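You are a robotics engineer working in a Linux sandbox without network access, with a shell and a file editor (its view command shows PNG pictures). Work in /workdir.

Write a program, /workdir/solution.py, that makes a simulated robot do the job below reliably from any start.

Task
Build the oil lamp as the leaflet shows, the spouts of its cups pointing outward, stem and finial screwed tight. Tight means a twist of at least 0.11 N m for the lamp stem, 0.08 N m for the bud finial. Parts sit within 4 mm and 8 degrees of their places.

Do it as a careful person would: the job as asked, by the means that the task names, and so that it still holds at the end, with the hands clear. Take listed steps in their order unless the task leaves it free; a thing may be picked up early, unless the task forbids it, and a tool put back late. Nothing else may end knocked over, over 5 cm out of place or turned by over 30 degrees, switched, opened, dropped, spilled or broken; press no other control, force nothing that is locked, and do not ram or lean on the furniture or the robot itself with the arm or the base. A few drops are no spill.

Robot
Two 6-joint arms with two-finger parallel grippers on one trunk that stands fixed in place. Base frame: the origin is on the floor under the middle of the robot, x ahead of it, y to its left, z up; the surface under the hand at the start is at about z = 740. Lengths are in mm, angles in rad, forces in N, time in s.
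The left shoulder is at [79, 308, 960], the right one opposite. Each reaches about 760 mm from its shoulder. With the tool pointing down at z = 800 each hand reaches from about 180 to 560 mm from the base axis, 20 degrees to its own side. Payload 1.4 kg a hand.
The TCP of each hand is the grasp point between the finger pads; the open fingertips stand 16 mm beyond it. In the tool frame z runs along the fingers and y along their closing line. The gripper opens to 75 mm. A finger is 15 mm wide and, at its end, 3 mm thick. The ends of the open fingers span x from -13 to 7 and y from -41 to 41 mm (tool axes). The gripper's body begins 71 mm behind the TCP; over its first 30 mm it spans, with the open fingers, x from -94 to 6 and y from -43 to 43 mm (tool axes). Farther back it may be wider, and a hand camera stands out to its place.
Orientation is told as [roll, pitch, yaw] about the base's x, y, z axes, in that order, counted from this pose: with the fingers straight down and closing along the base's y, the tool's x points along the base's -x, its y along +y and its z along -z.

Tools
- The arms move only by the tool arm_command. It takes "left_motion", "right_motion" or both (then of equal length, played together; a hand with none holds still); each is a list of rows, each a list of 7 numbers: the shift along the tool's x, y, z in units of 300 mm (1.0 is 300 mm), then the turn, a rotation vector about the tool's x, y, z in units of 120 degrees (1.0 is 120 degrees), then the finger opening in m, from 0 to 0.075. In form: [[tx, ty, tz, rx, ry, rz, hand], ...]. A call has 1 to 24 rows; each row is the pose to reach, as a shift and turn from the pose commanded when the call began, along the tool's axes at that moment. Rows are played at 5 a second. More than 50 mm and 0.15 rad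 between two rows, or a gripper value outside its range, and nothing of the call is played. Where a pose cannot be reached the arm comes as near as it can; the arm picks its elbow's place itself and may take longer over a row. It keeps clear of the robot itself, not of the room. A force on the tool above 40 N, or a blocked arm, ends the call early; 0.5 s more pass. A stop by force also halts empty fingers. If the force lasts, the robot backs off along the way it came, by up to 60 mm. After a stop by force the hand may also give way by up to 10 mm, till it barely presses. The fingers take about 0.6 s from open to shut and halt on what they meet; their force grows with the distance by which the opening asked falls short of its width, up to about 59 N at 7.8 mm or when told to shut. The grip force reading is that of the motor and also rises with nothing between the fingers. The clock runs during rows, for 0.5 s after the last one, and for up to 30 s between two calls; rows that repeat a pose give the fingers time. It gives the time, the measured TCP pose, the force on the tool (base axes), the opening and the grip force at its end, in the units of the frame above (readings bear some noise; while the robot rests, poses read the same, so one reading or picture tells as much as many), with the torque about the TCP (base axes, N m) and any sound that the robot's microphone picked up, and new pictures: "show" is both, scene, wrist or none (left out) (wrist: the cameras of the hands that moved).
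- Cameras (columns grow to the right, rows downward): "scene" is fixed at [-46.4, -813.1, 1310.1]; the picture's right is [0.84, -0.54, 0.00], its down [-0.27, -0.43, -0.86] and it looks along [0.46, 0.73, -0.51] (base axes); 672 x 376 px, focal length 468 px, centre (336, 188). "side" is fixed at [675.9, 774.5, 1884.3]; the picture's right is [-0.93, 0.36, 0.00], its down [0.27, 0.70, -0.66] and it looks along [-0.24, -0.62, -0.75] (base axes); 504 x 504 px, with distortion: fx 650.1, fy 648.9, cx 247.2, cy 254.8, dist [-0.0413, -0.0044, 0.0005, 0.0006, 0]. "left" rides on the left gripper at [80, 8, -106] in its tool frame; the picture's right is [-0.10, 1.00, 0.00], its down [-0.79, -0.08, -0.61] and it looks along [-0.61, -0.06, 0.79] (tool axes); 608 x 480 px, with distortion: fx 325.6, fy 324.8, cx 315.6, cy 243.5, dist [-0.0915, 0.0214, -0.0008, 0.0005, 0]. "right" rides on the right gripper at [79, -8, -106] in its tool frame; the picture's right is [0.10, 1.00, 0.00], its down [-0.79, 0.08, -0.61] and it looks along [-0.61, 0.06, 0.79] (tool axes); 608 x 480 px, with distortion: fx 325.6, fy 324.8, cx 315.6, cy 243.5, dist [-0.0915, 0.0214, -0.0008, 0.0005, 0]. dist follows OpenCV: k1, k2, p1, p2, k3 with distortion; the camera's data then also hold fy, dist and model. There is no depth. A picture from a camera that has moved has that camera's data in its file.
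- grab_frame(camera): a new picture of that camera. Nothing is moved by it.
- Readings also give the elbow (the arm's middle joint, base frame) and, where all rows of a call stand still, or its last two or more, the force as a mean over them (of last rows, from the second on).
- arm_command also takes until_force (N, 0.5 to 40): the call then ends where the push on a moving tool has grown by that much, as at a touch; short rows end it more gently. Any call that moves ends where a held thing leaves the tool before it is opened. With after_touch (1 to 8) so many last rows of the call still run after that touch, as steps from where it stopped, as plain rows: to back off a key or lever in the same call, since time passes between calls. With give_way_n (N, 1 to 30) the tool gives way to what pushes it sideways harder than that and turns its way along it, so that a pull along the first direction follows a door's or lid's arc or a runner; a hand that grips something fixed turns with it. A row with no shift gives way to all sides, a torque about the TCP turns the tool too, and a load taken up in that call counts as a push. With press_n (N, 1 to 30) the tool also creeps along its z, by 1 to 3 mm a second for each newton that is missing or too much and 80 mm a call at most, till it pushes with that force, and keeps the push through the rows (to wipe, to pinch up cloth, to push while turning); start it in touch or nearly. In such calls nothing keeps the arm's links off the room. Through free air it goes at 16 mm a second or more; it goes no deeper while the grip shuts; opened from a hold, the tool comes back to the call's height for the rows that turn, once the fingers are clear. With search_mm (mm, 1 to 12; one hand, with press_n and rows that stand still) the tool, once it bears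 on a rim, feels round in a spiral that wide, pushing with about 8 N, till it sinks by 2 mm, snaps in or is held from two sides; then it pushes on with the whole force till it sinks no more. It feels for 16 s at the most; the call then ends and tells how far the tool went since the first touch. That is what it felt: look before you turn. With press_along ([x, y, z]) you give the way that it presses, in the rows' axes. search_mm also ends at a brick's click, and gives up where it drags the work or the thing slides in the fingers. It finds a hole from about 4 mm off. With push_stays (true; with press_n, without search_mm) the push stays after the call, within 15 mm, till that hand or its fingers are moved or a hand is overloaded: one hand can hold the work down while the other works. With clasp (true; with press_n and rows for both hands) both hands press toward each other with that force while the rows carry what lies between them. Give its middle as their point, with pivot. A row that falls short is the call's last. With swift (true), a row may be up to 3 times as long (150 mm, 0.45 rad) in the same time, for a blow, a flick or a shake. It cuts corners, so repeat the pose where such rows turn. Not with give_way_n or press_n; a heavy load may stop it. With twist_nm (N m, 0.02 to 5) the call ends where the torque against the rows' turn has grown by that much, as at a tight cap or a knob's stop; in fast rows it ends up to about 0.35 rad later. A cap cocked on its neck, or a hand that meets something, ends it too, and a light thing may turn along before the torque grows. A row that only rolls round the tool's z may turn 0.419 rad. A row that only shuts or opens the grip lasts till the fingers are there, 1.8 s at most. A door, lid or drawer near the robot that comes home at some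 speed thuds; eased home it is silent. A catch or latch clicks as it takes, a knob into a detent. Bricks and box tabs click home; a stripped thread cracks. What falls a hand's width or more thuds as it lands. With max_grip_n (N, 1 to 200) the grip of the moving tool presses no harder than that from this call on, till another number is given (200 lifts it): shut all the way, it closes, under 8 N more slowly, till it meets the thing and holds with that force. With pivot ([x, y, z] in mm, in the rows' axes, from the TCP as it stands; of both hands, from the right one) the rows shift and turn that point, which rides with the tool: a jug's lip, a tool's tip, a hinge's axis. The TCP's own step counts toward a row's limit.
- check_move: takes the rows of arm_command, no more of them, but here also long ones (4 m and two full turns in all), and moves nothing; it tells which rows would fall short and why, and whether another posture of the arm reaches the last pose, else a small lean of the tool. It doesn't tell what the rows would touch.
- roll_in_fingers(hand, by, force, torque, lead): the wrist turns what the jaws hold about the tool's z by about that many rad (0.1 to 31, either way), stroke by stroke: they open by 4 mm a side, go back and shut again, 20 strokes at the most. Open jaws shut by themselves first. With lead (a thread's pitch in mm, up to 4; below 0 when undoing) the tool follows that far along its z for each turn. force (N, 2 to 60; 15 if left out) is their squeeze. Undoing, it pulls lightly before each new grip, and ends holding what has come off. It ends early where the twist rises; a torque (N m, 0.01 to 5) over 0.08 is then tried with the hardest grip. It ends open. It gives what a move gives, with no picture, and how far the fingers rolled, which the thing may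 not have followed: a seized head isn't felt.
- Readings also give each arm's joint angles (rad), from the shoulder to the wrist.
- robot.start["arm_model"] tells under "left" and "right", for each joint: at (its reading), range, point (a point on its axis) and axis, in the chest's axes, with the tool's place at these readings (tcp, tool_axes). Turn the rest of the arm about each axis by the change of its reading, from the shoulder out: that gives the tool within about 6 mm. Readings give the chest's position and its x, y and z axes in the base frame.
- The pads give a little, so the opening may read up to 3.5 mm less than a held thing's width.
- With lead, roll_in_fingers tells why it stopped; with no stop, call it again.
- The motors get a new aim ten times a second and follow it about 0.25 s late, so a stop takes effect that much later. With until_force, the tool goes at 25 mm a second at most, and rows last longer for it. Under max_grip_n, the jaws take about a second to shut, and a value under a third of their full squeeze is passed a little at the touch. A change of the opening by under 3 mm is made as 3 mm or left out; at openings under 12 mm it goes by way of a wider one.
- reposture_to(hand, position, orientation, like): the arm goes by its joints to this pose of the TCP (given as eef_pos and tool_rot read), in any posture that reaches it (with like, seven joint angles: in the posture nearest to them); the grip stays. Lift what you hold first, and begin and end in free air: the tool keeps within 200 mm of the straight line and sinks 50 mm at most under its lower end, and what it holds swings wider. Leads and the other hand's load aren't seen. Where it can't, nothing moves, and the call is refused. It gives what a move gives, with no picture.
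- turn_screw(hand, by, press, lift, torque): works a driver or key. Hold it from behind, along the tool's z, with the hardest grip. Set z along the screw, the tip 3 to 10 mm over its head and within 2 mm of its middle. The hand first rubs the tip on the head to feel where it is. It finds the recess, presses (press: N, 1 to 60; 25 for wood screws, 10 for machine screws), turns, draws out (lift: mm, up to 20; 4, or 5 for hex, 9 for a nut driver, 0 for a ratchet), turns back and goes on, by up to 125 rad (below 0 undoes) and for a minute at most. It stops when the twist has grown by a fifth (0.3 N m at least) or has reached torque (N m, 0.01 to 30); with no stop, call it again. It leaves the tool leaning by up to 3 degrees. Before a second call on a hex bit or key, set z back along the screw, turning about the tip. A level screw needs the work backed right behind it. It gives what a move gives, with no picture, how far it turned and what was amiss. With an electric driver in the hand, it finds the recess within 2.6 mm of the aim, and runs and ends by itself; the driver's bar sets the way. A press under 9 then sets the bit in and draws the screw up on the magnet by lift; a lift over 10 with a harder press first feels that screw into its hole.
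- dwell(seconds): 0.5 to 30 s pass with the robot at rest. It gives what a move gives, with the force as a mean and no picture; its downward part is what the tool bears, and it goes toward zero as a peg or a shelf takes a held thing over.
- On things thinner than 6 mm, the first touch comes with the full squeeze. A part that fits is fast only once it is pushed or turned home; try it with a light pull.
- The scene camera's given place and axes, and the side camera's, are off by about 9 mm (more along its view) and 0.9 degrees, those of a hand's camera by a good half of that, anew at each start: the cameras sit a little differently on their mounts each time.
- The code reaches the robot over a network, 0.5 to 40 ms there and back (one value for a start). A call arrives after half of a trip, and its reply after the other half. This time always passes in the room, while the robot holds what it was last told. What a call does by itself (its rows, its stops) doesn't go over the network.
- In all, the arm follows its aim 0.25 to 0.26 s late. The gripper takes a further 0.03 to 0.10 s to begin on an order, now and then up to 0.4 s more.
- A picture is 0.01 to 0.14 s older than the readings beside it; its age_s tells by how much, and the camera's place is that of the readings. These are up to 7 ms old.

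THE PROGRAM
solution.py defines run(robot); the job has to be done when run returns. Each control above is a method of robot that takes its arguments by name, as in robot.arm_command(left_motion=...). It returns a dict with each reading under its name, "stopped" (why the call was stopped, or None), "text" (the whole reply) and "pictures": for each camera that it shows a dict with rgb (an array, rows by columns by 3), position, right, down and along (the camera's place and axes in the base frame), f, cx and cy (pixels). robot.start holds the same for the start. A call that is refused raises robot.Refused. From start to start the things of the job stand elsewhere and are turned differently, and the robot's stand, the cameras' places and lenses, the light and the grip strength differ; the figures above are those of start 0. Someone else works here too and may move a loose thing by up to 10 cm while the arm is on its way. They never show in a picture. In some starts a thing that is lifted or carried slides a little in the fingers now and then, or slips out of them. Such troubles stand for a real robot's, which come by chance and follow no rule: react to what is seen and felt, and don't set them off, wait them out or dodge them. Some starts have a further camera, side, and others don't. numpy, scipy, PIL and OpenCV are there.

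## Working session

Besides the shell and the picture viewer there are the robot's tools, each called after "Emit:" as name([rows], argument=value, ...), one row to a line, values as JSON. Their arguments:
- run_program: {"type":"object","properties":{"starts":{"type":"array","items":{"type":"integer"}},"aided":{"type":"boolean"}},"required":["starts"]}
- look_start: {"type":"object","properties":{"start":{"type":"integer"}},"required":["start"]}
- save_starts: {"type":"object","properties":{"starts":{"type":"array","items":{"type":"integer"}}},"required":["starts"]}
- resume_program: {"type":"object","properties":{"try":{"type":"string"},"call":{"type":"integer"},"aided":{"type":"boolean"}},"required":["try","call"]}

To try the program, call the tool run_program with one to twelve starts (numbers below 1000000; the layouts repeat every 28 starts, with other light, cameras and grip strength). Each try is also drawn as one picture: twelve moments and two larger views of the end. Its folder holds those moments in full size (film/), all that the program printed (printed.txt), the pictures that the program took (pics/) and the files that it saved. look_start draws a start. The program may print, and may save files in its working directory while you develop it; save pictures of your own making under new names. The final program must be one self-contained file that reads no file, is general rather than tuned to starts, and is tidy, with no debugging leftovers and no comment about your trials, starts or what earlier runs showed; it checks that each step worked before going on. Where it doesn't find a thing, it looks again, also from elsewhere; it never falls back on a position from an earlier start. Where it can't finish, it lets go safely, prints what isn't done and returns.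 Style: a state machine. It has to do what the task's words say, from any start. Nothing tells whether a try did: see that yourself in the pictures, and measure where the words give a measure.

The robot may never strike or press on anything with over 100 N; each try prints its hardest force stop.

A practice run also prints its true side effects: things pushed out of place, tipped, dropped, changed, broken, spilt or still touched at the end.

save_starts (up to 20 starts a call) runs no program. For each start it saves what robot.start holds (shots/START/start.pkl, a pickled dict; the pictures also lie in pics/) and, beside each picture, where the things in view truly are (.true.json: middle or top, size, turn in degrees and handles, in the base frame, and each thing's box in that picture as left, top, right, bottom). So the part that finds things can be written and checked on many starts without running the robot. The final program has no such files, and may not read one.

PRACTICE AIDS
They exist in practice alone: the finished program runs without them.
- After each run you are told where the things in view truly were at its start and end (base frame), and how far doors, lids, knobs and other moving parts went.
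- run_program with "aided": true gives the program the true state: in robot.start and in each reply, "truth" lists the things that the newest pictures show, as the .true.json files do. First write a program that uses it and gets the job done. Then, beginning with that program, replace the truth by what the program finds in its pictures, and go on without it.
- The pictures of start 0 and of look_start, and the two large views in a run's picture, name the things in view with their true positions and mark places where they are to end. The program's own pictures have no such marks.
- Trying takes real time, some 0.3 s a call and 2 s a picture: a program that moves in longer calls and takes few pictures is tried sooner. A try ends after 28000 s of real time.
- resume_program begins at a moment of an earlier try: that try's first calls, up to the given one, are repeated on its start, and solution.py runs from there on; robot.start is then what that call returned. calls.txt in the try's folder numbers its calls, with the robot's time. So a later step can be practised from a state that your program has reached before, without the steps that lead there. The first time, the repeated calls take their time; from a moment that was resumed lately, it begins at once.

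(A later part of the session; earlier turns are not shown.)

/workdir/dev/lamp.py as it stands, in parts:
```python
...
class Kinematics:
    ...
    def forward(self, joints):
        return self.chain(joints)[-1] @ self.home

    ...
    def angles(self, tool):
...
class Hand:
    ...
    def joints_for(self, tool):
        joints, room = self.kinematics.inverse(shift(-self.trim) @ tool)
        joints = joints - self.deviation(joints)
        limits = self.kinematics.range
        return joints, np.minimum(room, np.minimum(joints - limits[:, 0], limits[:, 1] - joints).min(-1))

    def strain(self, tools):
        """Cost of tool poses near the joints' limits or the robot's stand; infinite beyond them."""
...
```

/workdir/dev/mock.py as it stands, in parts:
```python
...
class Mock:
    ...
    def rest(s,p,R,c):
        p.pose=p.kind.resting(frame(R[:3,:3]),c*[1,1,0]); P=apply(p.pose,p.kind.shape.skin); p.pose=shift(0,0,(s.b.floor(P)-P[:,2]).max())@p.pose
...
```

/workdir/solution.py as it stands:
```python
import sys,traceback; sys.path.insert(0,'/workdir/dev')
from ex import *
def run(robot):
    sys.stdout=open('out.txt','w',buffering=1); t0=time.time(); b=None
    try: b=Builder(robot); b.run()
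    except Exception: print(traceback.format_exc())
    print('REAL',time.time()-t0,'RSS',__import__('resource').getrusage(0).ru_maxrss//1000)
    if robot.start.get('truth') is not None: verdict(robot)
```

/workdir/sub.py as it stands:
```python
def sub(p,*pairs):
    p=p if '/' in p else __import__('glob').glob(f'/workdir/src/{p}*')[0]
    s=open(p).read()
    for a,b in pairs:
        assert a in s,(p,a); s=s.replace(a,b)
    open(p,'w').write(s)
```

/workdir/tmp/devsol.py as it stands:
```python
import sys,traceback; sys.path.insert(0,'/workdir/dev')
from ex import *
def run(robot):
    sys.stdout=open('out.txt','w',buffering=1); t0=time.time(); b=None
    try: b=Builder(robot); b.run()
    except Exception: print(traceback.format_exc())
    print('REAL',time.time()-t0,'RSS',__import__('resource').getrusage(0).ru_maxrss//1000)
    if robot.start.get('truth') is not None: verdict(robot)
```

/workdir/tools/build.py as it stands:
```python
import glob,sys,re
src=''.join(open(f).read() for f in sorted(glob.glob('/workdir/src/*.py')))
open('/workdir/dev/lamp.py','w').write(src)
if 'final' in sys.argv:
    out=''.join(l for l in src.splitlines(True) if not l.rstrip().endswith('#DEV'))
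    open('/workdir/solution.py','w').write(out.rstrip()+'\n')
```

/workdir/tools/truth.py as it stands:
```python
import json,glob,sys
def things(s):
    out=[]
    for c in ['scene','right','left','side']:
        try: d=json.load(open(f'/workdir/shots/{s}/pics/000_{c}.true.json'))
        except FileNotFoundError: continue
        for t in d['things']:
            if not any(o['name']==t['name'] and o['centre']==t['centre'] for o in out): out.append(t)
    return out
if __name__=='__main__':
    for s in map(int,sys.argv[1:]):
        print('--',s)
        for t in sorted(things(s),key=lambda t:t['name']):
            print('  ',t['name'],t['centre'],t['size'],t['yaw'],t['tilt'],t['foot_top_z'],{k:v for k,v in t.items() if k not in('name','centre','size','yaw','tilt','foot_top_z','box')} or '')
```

```bash
cd /workdir; python - <<'E'
from sub import sub
sub('40',
('''        cost = np.maximum(1 - room / 0.25, 0) ** 2 + 2 * np.maximum(1 - gap / 35, 0) ** 2
''','''        overreach = np.maximum(-self.kinematics.angles(tools)[1], 0)
        cost = np.maximum(1 - room / 0.25, 0) ** 2 + 2 * np.maximum(1 - gap / 35, 0) ** 2 + (overreach / 14) ** 2
'''),
('''        """A picture. As it is older than its readings, it counts only once the arm has come to rest."""
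        for _ in range(6):
''','''        """A picture. It counts only once the arm has come to rest, which a stretched arm does later than it reads."""
        time.sleep(np.interp(self.kinematics.angles(self.kinematics.forward(self.joints))[1], [6, 18], [1.5, 0]))
        for _ in range(6):
'''))
sub('55',
('''        tools = tools[(tools[:, 2, 3] > lowest) & (hand.strain(tools) < 1.5)]
''','''        tools = tools[(tools[:, 2, 3] > lowest) & (hand.strain(tools) < 1.5) & (hand.joints_for(tools)[1] > 0.17)]
'''))
E
python tools/build.py; cp tmp/devsol.py solution.py; cd dev; (timeout 560 python mock.py 26 > ../tmp/m26.txt 2>&1 &  timeout 560 python mock.py 19 > ../tmp/m19.txt 2>&1; wait); cd ..; for s in 26 19; do tail -2 tmp/m$s.txt; grep -c "s explored" mock/m_start$s/out.txt; grep -vE '^[0-9]+s ' mock/m_start$s/out.txt | cut -c1-200; done
```

```text
26 253s calls 351 pics 157 rows 2261 fitted 11 bumps 0 0 
12
plan: no hand can take the cup as it lies
plan: no hand can take the cup as it lies
plan: no hand can take the cup as it lies
plan: no hand can take the cup as it lies
plan: no hand can take the cup as it lies
plan: no hand can take the cup as it lies
plan: no hand can take the cup as it lies
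Not done: 1 x cup not fitted; 1 x dish not fitted; 1 x finial not fitted
REAL 253.44813895225525 RSS 278
19 249s calls 444 pics 195 rows 2783 fitted 14 bumps 1 -1.9797867622460217 
8
MOCK bump -2.0 [ 218.08 -571.99  763.55] stem
pick: the fingers missed the collar
The lamp is built.
REAL 249.3286488056183 RSS 287
```

```bash
cd /workdir; grep -E "s (plan|set down|part#|site|uncover)" mock/m_start26/out.txt | cut -c1-150 | sed -n '1,60p' | grep -E "cup|site"; sed -n 1,60p dev/mock.py | cut -c1-220
```

```text
36s part#19 cup 0.60 [372.04  42.62 763.25] 0.15 145.79 1454.29
41s part#30 cup 0.57 [ 684.52 -355.28  752.94] 0.39 -148.65 1420.12
46s part#32 cup 0.63 [632.87 -97.34 762.  ] 0.18 16.06 1574.80
50s part#33 cup 0.64 [ 701.75 -191.11  754.58] 62.60 -117.78 706.33
53s part#35 cup 0.61 [ 415.1  -390.08  753.42] 0.15 22.42 1520.01
53s site [522.87  -0.3  749.  ] [421.85  39.96 749.  ] 5.55 2.42
56s set down cup left [426.23 268.08 749.  ] 0.00 0.17 48
112s plan cup [ 415.1  -390.08  753.42] right True 0.00 0.12 0.00 0.00 0
119s plan cup [423.24 269.91 762.37] left True 0.00 0.23 0.00 0.00 0
125s plan cup [ 684.52 -355.28  752.94] right True 0.00 2.07 0.00 0.00 0
134s plan cup [632.87 -97.34 762.  ] right False 0.00 3.03 0.00 0.03 0.00
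139s set down cup right [ 597.38 -222.9   749.  ] 0.00 1.11 65
148s plan cup [ 600.75 -220.46  761.66] right True 0.00 1.54 0.00 0.03 0
155s plan cup [ 701.75 -191.11  754.58] left True 0.00 inf inf 0.04 0
172s part#205 cup 0.57 [ 703.48 -187.84  760.35] 76.92 15.96 708.83
172s plan cup [ 703.48 -187.84  760.35] left True 0.00 inf inf 0.04 0
188s part#215 cup 0.48 [ 699.79 -189.99  756.92] 61.44 178.45 708.83
189s plan cup [ 699.79 -189.99  756.92] left True 0.00 inf inf 0.04 0
206s part#225 cup 0.56 [ 703.46 -187.85  760.36] 77.00 16.02 708.83
206s plan cup [ 703.46 -187.85  760.36] left True 0.00 inf inf 0.04 0
222s part#235 cup 0.48 [ 699.75 -189.99  756.96] 61.43 178.43 708.83
223s plan cup [ 699.75 -189.99  756.96] left True 0.00 inf inf 0.04 0
239s part#245 cup 0.48 [ 699.76 -189.97  756.97] 61.50 178.39 708.83
240s plan cup [ 699.76 -189.97  756.97] left True 0.00 inf inf 0.04 0
255s part#255 cup 0.48 [ 699.76 -189.99  756.95] 61.44 178.45 708.83
256s plan cup [ 699.76 -189.99  756.95] left True 0.00 inf inf 0.04 0
"kinematic stand-in for the robot: shakes out code and planning errors"
from ex import *
import truth,copy
time.sleep=lambda s:None
KEY={'lamp arm':ARMS,'oil cup':CUPS,'locking collar':COLLARS,'top dish':DISHES,'lamp stem':STEMS,'bud finial':FINIALS}
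BASEAT={5:(525,-100),18:(425,0)}
class Refused(Exception): pass
class Mock:
    Refused=Refused
    def __init__(s,start,drops=()):
        s.rng=rng=np.random.default_rng(start); L=start%28; s.start=st=pickle.load(open(f'/workdir/shots/{L}/start.pkl','rb')); st.pop('truth',None)
        T=truth.things(L); s.calls=s.pics=s.rows=0; s.drops=list(drops); s.carries=0; s.bumps={}
        s.H={n:Hand(s,n) for n in('left','right')}
        for h in s.H.values():
            h.errors=rng.normal(size=19)*np.r_[np.array([.3,.4,.4,2.5,1.5,2.5])*DEG,3,3,4,[.3*DEG]*3,[0]*4,1,1,1]; h.trim=h.trim_for(h.errors); h.q=h.joints; h.cmd=h.kinematics.forward(h.joints); h.open=75.; h.obj=None; 
        arms=[t for t in T if t['name']=='lamp arm']; yaw=arms[0]['yaw']*DEG; c=np.mean([t['centre'] for t in arms],0)
        b=[t for t in T if t['name']=='oil lamp base']; p=np.array(b[0]['centre'][:2] if b else apply(shift(c)@spin(yaw),[-29,-250,0])[:2],float)
        s.board=shift(*p,BOARD)@spin(yaw)@shift(-10,0,0); s.b=b=Bench(); b.board=s.board; b.lamp=Part(BASES,standing(np.r_[p,yaw-np.pi/2]))
        b.loose=[Part(ARMS,s.board@M) for M in RACK_SEATS]
        for t in T:
            k=KEY.get(t['name'])
            if k and k is not ARMS:
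                R=spin(t['yaw']*DEG)@k.rests[int(t['tilt']>45 and len(k.rests)>1)]; b.loose.append(Part(k,R)); s.rest(b.loose[-1],R,np.array(t['centre'],float))
        for k in LEAFLET_ORDER:
            while sum(p.kind is k for p in b.loose)<k.count:
                c=apply(s.board,[rng.uniform(-120,120),rng.uniform(-340,-100),0])
                if all(norm(p.middle-c)>75 for p in b.loose): b.loose.append(Part(k,np.eye(4))); s.rest(b.loose[-1],k.rests[-1] if k in(STEMS,FINIALS) else k.rests[0],c)
        a=rng.uniform(-20,20)*DEG; far=max(200,max((apply(inv(s.board@spin(a)),p.middle)[0]+38 for p in b.loose if abs(apply(inv(s.board@spin(a)),p.middle)[1])<250)))
        e=np.linspace([0,-215,0],[0,215,0],12); b.leaflet=(Shape([loft([np.r_[e[::-1],e+2*X]+z*Z for z in np.linspace(0,310,10)])],brass=False),s.board@spin(a)@shift(far,0,-9)@turn(27*DEG*Y))
        s.rays={}; s.start={**st,'pictures':{**st['pictures']}}
    def rest(s,p,R,c):
        p.pose=p.kind.resting(frame(R[:3,:3]),c*[1,1,0]); P=apply(p.pose,p.kind.shape.skin); p.pose=shift(0,0,(s.b.floor(P)-P[:,2]).max())@p.pose
    def read(s,stopped=None):
        o={'stopped':stopped,'text':'','time':s.rows*.2}
        for n,h in s.H.items():
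            M=h.kinematics.forward(h.q)
            o.update({n+'_eef_pos':M[:3,3].tolist(),n+'_tool_rot':Rotation.from_matrix((M@DOWN)[:3,:3]).as_euler('xyz').tolist(),n+'_opening':h.open,n+'_contact_force':[0,0,0],n+'_moment':[0,0,getattr(s,'tq',0)],n+'_grip
        return o
    def seats(s,k):
        if k is ARMS: return [spin(a)@shift(SLOT_RADIUS,0,HUB_TOP) for a in SLOTS]
        if k is CUPS: return [spin(a)@shift(SLOT_RADIUS+PEG_AT,0,HUB_TOP+PAN_TOP) for a in SLOTS]
        return [shift(0,0,{COLLARS:86.8,STEMS:102.8,DISHES:160,FINIALS:184}[k])]
    def seated(s,p,pose,below=14):
        for M in s.seats(p.kind):
            e=inv(s.b.lamp.pose@M)@pose
            if norm(e[:2,3])<3 and -below<e[2,3]<5 and lean_of(e)<.12 and (p.kind.round or abs(heading(e[:3,0]))<.15): return M@spin(heading(e[:3,0])*p.kind.round)
    def screwed(s,h,p,was):
        d=step_of(p.pose@inv(was))[5]; t=s.__dict__.setdefault('turns',{}); t[p.kind]=t.get(p.kind,0)-d
        s.tq=0
        if t[p.kind]>4: s.b.lamp.pose=s.b.lamp.pose@spin(4-t[p.kind]); t[p.kind]=4
        s.tq=.55*(t[p.kind]>3.99)
    def release(s,h):
        p,h.obj=h.obj,None; s.tq=0
        if p is s.b.lamp: return
        M=s.seated(p,p.pose)
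        if M is not None: p.pose=M; s.b.fitted.append(p); return
        k=p.kind; up=inv(p.pose)[:3,2]; R=min(np.r_[k.rests],key=lambda r:abs(lean_of(r)-lean_of(p.pose))+(k is ARMS)*s.rng.random()*.01+(k is ARMS)*norm(inv(r)[:3,2]-up))
        if p.middle[2]>815 and k in(STEMS,FINIALS): R=k.rests[1]
        want=inv(R)[:3,2]
        if k is not ARMS: want=apply(spin(heading(up)-heading(want)),want)
```

```bash
cd /workdir && ls && cat solution.py && wc -l src/*
```

```text
data
dev
mock
pics
runs
shots
solution.py
src
start0
sub.py
tmp
tools
import sys,traceback; sys.path.insert(0,'/workdir/dev')
from ex import *
def run(robot):
    sys.stdout=open('out.txt','w',buffering=1); t0=time.time(); b=None
    try: b=Builder(robot); b.run()
    except Exception: print(traceback.format_exc())
    print('REAL',time.time()-t0,'RSS',__import__('resource').getrusage(0).ru_maxrss//1000)
    if robot.start.get('truth') is not None: verdict(robot)
   103 src/10_geometry.py
    14 src/15_dev.py
   113 src/20_mesh.py
    61 src/25_parts.py
   121 src/27_kinds.py
   239 src/30_vision.py
   323 src/40_hand.py
   194 src/50_bench.py
   413 src/55_looking.py
   242 src/60_handling.py
   301 src/70_fitting.py
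   299 src/80_states.py
  2423 total
```

```bash
cd /workdir && cat src/40_hand.py
```

```text
# ---------------------------------------------------------------------------------------------
# One arm: kinematics, calibration and moves
# ---------------------------------------------------------------------------------------------

OPEN = 75.0
CAMERA_SEAT = np.array([79.45, 7.75, -105.45])
STIFFNESS = np.repeat([60e3, 10e3], 3)
ERROR_SPREAD = np.r_[np.array([0.6, 0.8, 0.8, 3, 2, 3]) * DEG, 5, 5, 7, [0.5 * DEG] * 3,
                     np.array([0.05, 0.1, 0.3, 0.3]) * DEG, 2, 2, 2]
ELBOW_PACES = 0.008, 0.1
LAGS = np.array([[-7, -21, -13, -10, -8, -9], [6, 14, 7, 8, 8, 9]]) / 1000
FINE = np.array([np.inf, np.inf, np.inf, 0.0013, 0.0015, 0.008])


class Kinematics:
    """Forward and closed-form inverse kinematics of the six moving joints."""

    def __init__(self, model, chest):
        moving = np.flatnonzero(np.diff(model["range"])[:, 0] > 0)
        self.at, self.range = np.array(model["at"])[moving], np.array(model["range"])[moving]
        self.points, self.axes = np.array(model["point"])[moving] + chest, unit(np.array(model["axis"])[moving])
        self.home = frame(Rotation.from_matrix(np.transpose(model["tool_axes"])).as_matrix(), model["tcp"] + chest)
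        along = np.linalg.lstsq(np.c_[self.axes[4], -self.axes[5]], self.points[5] - self.points[4], rcond=None)[0]
        wrist = self.points[4] + along[0] * self.axes[4]
        self.wrist = apply(inv(self.home), wrist)
        self.offset = norm((self.points[1] - self.points[0])[:2])
        self.links = norm(np.diff(np.r_[self.points[1:4], [wrist]], axis=0))
        at_home = self.angles(self.home)[0]
        self.sense = np.sign(np.diag(wrap(self.angles(self.forward(self.at + 0.02 * np.eye(6)))[0] - at_home)))
        self.zero = self.at - self.sense * at_home

    def chain(self, joints):
        """How each link has moved from home."""
        moves = [np.eye(4)]
        for point, axis, angle in zip(self.points, self.axes, np.moveaxis(joints - self.at, -1, 0)):
            moves.append(moves[-1] @ turn(np.multiply.outer(angle, axis), point))
        return moves[1:]

    def forward(self, joints):
        return self.chain(joints)[-1] @ self.home

    def jacobian(self, joints):
        """Small step of the tool, in its own frame, for each joint's turn."""
        return step_of(inv(self.forward(joints)) @ self.forward(joints + 1e-5 * np.eye(6))).T / 1e-5

    def weight(self, joints):
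        """Rough torque of gravity on each joint, in N m."""
        moves = self.chain(joints)
        middles = [self.points[0], self.points[1:3].mean(0), self.points[2:4].mean(0), self.points[4], self.points[5],
                   apply(self.home, [-40, 0, -95])]
        masses = [0, 1.5, 1.0, 0.45, 0.4, 0.7]
        return np.stack([sum(np.cross(apply(moves[k], middles[k]) - apply(moves[j], self.points[j]),
                                      -9.81e-3 * masses[k] * Z) * (moves[j][..., :3, :3] @ self.axes[j])
                             for k in range(j, 6)).sum(-1) for j in range(6)], -1)

    def angles(self, tool):
        upper, fore, short = self.links
        wrist = apply(tool, self.wrist) - [*self.points[0, :2], self.points[1, 2]]
        azimuth = heading(wrist)
        out, side = toward(azimuth), toward(azimuth + np.pi / 2)
        pitch = np.arctan2(tool[..., 2, 2], (tool[..., :3, 2] * out).sum(-1))
        far = norm(wrist[..., :2]) - self.offset - short * np.cos(pitch)
        high = wrist[..., 2] - short * np.sin(pitch)
        span = np.hypot(far, high)
        elbow = np.arccos(np.clip((span ** 2 - upper ** 2 - fore ** 2) / (2 * upper * fore), -1, 1))
        shoulder = np.arctan2(high, far) + np.arctan2(fore * np.sin(elbow), upper + fore * np.cos(elbow))
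        top = np.multiply.outer(np.cos(pitch), Z) - np.sin(pitch)[..., None] * out
        roll = np.arctan2((top * tool[..., :3, 1]).sum(-1), -(top * tool[..., :3, 0]).sum(-1))
        swing = np.arcsin(np.clip((tool[..., :3, 2] * side).sum(-1), -1, 1))
        return np.stack([azimuth, shoulder, elbow, wrap(shoulder - elbow - pitch), swing, roll], -1), upper + fore - span

    def inverse(self, tool):
        """Joints for a tool pose, and how far they stay from their limits (below 0: out of reach)."""
        angles, slack = self.angles(tool)
        joints = self.zero + self.sense * angles
        room = np.minimum(joints - self.range[:, 0], self.range[:, 1] - joints).min(-1)
        return joints, np.minimum(room, slack / 100)


class Interrupted(Exception):
    """A step did not go as planned."""


class OutOfReach(Interrupted):
    """An arm could not get to a pose."""


class Resisted(Interrupted):
    """A turn has met the twist at which it was to stop."""


class Hand:
    """An arm with its gripper and camera. Poses are true ones, as far as the calibration knows."""

    def __init__(self, robot, name):
        self.robot, self.name = robot, name
        self.kinematics = Kinematics(robot.start["arm_model"][name], np.array(robot.start["chest position"]))
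        self.shoulder = self.kinematics.points[0] * [1, 1, 0]
        self.take(robot.start)
        tool, camera = self.kinematics.forward(self.joints), View(robot.start["pictures"][name]).given
        self.given_mount = frame((inv(tool) @ camera)[:3, :3], CAMERA_SEAT * [1, np.sign(self.shoulder[1]), 1])
        self.camera_bias = camera @ inv(tool @ self.given_mount)
        self.middle = self.kinematics.inverse(shift(self.shoulder + [330, 0, 930]) @ DOWN)[0]
        self.errors, self.trim = np.zeros(len(ERROR_SPREAD)), np.zeros(3)
        self.lags = LAGS.copy()
        self.taps = np.full((2, 6), 0.019)
        self.aim = self.joints
        self.synced = self.calibrated = False
        self.asked = OPEN
        self.partner = self.part = self.held = self.width = self.match = None

    # Calibration. The errors are the joints' zeros (6), the camera's seat (6), the sag of joints 2 to 5 (4),
    # and how far the TCP is from its reading in the middle of the working range (3).

    def deviation(self, joints, errors=None):
        errors = self.errors if errors is None else errors
        return errors[:6] + np.r_[0, errors[12:16], 0] * self.kinematics.weight(joints)

    def mount(self, errors=None):
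        return self.given_mount @ nudge((self.errors if errors is None else errors)[6:12])

    def trim_for(self, errors):
        read, bent = self.kinematics.forward(self.middle + np.outer([0, 1], errors[:6]))[:, :3, 3]
        return read - bent + errors[16:]

    def tool_at(self, joints, errors=None):
        trim = self.trim if errors is None else self.trim_for(errors)
        return shift(trim) @ self.kinematics.forward(joints + self.deviation(joints, errors))

    def joints_for(self, tool):
        joints, room = self.kinematics.inverse(shift(-self.trim) @ tool)
        joints = joints - self.deviation(joints)
        limits = self.kinematics.range
        return joints, np.minimum(room, np.minimum(joints - limits[:, 0], limits[:, 1] - joints).min(-1))

    def strain(self, tools):
        """Cost of tool poses near the joints' limits or the robot's stand; infinite beyond them."""
        room = self.joints_for(tools)[1]
        balls = apply(tools, [[0, 0, 0], [-20, 0, -45], [-44, 0, -90], [-44, 0, -166], [-44, 0, -230], [87, 0, -116]])
        over = np.stack([balls[..., 0], abs(balls[..., 1]), balls[..., 2]], -1) - [174, 435, 880]
        stand = norm(np.maximum(over, 0)) + np.minimum(over.max(-1), 0)
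        shoulder = np.hypot(norm((balls - self.shoulder)[..., :2]), np.maximum(balls[..., 2] - 993, 0)) - 70
        other_arm = norm((balls - self.shoulder * [1, -1, 1])[..., :2]) - 110
        gap = (np.min([stand, shoulder, other_arm], 0) - [7, 35, 50, 24, 5, -8]).min(-1)
        overreach = np.maximum(-self.kinematics.angles(tools)[1], 0)
        cost = np.maximum(1 - room / 0.25, 0) ** 2 + 2 * np.maximum(1 - gap / 35, 0) ** 2 + (overreach / 14) ** 2
        return np.where((room > 0.03) & (gap > 0), cost, np.inf)

    # Readings

    def reading(self, what):
        return self.reply[f"{self.name}_{what}"]

    def take(self, reply):
        self.reply = reply
        axes = Rotation.from_euler("xyz", self.reading("tool_rot")).as_matrix()
        self.joints = self.kinematics.inverse(frame(axes, self.reading("eef_pos")) @ DOWN)[0]

    @property
    def tool(self):
        return self.tool_at(self.joints)

    def look(self):
        """A picture. It counts only once the arm has come to rest, which a stretched arm does later than it reads."""
        time.sleep(np.interp(self.kinematics.angles(self.kinematics.forward(self.joints))[1], [6, 18], [1.5, 0]))
        for _ in range(6):
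            time.sleep(0.15)
            before, view = self.tool, View(self.robot.grab_frame(camera=self.name)["pictures"][self.name])
            self.joints = self.kinematics.inverse(inv(self.camera_bias) @ view.given @ inv(self.given_mount))[0]
            if norm(step_of(inv(before) @ self.tool) * np.repeat([1, 200], 3)) < 1:
                break
            note("    moving", None, [], step_of(inv(before) @ self.tool))  #DEV
        view.hand, view.joints, view.opening, view.last_row = self, self.joints, self.reading("opening"), 345
        self.locate(view)
        return view

    def locate(self, view):
        view.tool = self.tool_at(view.joints)
        view.pose = view.tool @ self.mount()
        view.blockers = [(finger_shape(view.opening), view.tool)]

    # Moves

    def command(self, steps, **options):
        """Plays small steps (n x 6) from the commanded pose, which a stop or a shortfall resets for both arms."""
        rows = np.c_[steps / np.repeat([300, 120 * DEG], 3), np.full(len(steps), self.asked / 1000)]
        self.take(self.robot.arm_command(**{self.name + "_motion": rows.tolist()}, **options))
        short = [key for key in self.reply if "out of reach" in key]
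        if self.reply["stopped"] or short:
            for hand in (self, self.partner):
                hand.take(self.reply)
                hand.aim, hand.synced = hand.joints, False
            if not self.reply["stopped"]:
                return OutOfReach(short[0])
            resisted = "twist_nm" in options and any(word in self.reply["stopped"] for word in ("twist", "torque"))
            return (Resisted if resisted else Interrupted)(self.reply["stopped"])

    def sync(self):
        """Makes the commanded pose known again, which needs free air. Till then the measured pose stands for it."""
        if not self.synced:
            self.aim, pose = self.joints, self.kinematics.forward(self.joints)
            with contextlib.suppress(self.robot.Refused):
                self.take(self.robot.reposture_to(
                    hand=self.name, position=pose[:3, 3].tolist(),
                    orientation=Rotation.from_matrix((pose @ DOWN)[:3, :3]).as_euler("xyz").tolist(),
                    like=list(self.reading("joint angles"))))
                self.synced = True

    def play(self, aims, hold=1, **options):
        """Leads the motors through these joint angles."""
        aims = np.r_[aims, np.tile(aims[-1], (hold, 1))]
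        for first in range(0, len(aims), 24):
            part = aims[first:first + 24]
            steps = step_of(inv(self.kinematics.forward(self.aim)) @ self.kinematics.forward(part))
            trouble = self.command(steps, **options)
            if trouble:
                raise trouble
            self.aim = part[-1]

    def bearing(self, joints):
        """The aim at which the motors would hold these joint angles under the held part, were there no friction."""
        if not self.part:
            return joints
        middle = apply(self.held, self.part.kind.shape.centre)
        heights = apply(self.kinematics.forward(joints + 1e-5 * np.eye(7, 6)), middle)[:, 2]
        return joints + self.part.kind.weight * (heights[:6] - heights[6]) / 1e-5 / STIFFNESS

    def paced(self, start, goal, pace):
        """Joint angles for the rows of one leg. The straighter the elbow, the slower it goes, or the hand would trail."""
        shares = np.linspace(0, 1, 17)
        poses = self.kinematics.forward(start + np.outer(shares, goal - start))
        steps, slack = step_of(inv(poses[:-1]) @ poses[1:]), self.kinematics.angles(poses)[1]
        elbow = abs(goal - start)[2] / len(steps) / np.clip(np.minimum(slack[:-1], slack[1:]) / 320, *ELBOW_PACES)
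        rows = np.r_[0, np.cumsum(elbow.clip(max(norm(steps[:, :3]).max() / pace, norm(steps[:, 3:]).max() / 0.14, 1e-6)))]
        return start + np.outer(np.interp(np.linspace(0, rows[-1], int(rows[-1]) + 2)[1:], rows, shares), goal - start)

    def follow(self, path, pace=40.0, hold=1, **options):
        """Runs along joint angles, with the aim ahead of each joint by what its friction takes."""
        path = np.r_[[self.joints], path]
        lead, aims = self.aim - self.bearing(self.joints), [self.aim]
        for before, after in zip(path, path[1:]):
            lead = np.clip(lead + 4 * (after - before), *self.lags)
            goal = np.clip(self.bearing(after) + lead, *(self.kinematics.range + [0.01, -0.01]).T)
            aims += list(self.paced(aims[-1], goal, pace))
        self.play(np.array(aims[1:]), hold, **options)
        with open("moves.pkl", "ab") as f: __import__("pickle").dump((self.name, path, np.array(aims), self.joints, hold, self.part and self.part.kind.name), f)  #DEV
        return lead

    def line(self, tool, pace=15.0, hold=1, touching=False):
        """Moves the tool straight to a pose; in free air it learns how far the joints lag."""
        start, before = self.tool, self.joints
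        step = step_of(inv(start) @ tool)
        count = int(max(norm(step[:3]) / pace, norm(step[3:]) / 0.12)) + 1
        joints, room = self.joints_for(start @ nudge(np.linspace(0, 1, count + 1)[1:, None] * step))
        if room.min() < -0.005:
            raise OutOfReach("out of reach")
        lead = self.follow(joints, 45.0, hold)
        if not touching:
            learnt = (self.lags == lead) & (abs(self.joints - before) > 0.008)
            self.lags += 0.4 * learnt * np.clip(self.aim - self.bearing(self.joints) - lead, -0.008, 0.008)

    def creep(self, step):
        """Turns the sticky wrist joints by a small step, with short taps whose strength it learns."""
        goal = self.joints + step
        for _ in range(9):
            before = self.joints
            off = (goal - before).clip(-0.05, 0.05) * (abs(goal - before) > FINE)
            if not off.any():
                break
            aim = np.r_[self.aim[:3], (self.bearing(before) + self.lags.mean(0))[3:]] + off
            way = (off > 0).astype(int), range(6)
            self.play(np.array([aim + np.sign(off) * (self.taps[way] + abs(off).clip(max=0.008)), aim]), 0)
            share = np.divide(self.joints - before, off, out=np.ones(6), where=off != 0)
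            stuck = (share < 0.3) & (self.taps[way] > 0.027) & (np.sign(off) * (self.lags - LAGS).mean(0) < 0.024)
            self.lags += 0.004 * np.sign(off) * stuck
            self.taps[way] = np.clip(self.taps[way] + 0.0015 * (share < 0.3) - 0.002 * (share > 1.7), 0.006, 0.035)
            note("    tap", None, [], off[3:] * 1000, (self.joints - before)[3:] * 1000, self.taps[way][3:] * 1000)  #DEV

    def relax(self):
        """Stops pushing: aims each joint at the middle of the play that its friction gives it."""
        self.play((self.bearing(self.joints) + self.lags.mean(0))[None], 0)

    def grip(self, opening, **options):
        self.asked = float(np.clip(opening, 0, OPEN))
        self.command(np.zeros((2, 6)), **options)
        return self.reading("opening")


def calibrate(hands, sightings, fingers, places):
    """Fits the hands' errors and the base's places (x, y, turn) to what the cameras saw.

    A sighting is (hand, place's index, joints, base in the camera's frame, whitening matrix);
    fingers holds (hand, tool in the camera's frame, whitening matrix).
    """
    count = len(hands) * len(ERROR_SPREAD)
    seen = [[np.array(column) for column in zip(*(s[1:] for s in sightings if s[0] is hand))] for hand in hands]

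    def misfit(values):
        errors, spots = values[:count].reshape(len(hands), -1) * ERROR_SPREAD, values[count:].reshape(-1, 3)
        bases = standing(spots)
        parts = [values[:count], (spots - np.reshape(places, (-1, 3))).ravel() * 0.01]
        for hand, error, data in zip(hands, errors, seen):
            parts += [white @ step_of(inv(local) @ inv(hand.mount(error))) for who, local, white in fingers if who is hand]
            if data:
                index, joints, local, white = data
                off = step_of(inv(local) @ inv(hand.tool_at(joints, error) @ hand.mount(error)) @ bases[index])
                off = (white @ off[..., None])[..., 0]
                parts.append((off / (1 + (norm(off)[:, None] / 5) ** 2) ** 0.25).ravel())
        return np.concatenate(parts)

    start = np.r_[np.ravel([hand.errors / ERROR_SPREAD for hand in hands]), np.ravel(places)]
    values = least_squares(misfit, start, x_scale="jac", max_nfev=8).x
    for hand, errors in zip(hands, values[:count].reshape(len(hands), -1) * ERROR_SPREAD):
        hand.errors, hand.trim = errors, hand.trim_for(errors)
    return list(values[count:].reshape(-1, 3))


def whitening(information, slack):
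    """Matrix that scales a fit's error to unit size, allowing for slack (modes) besides the picture's noise."""
    covariance = np.linalg.inv(information + 1e-6 * np.eye(6)) * 4 + slack @ slack.T
    return np.linalg.cholesky(np.linalg.inv(covariance)).T
```

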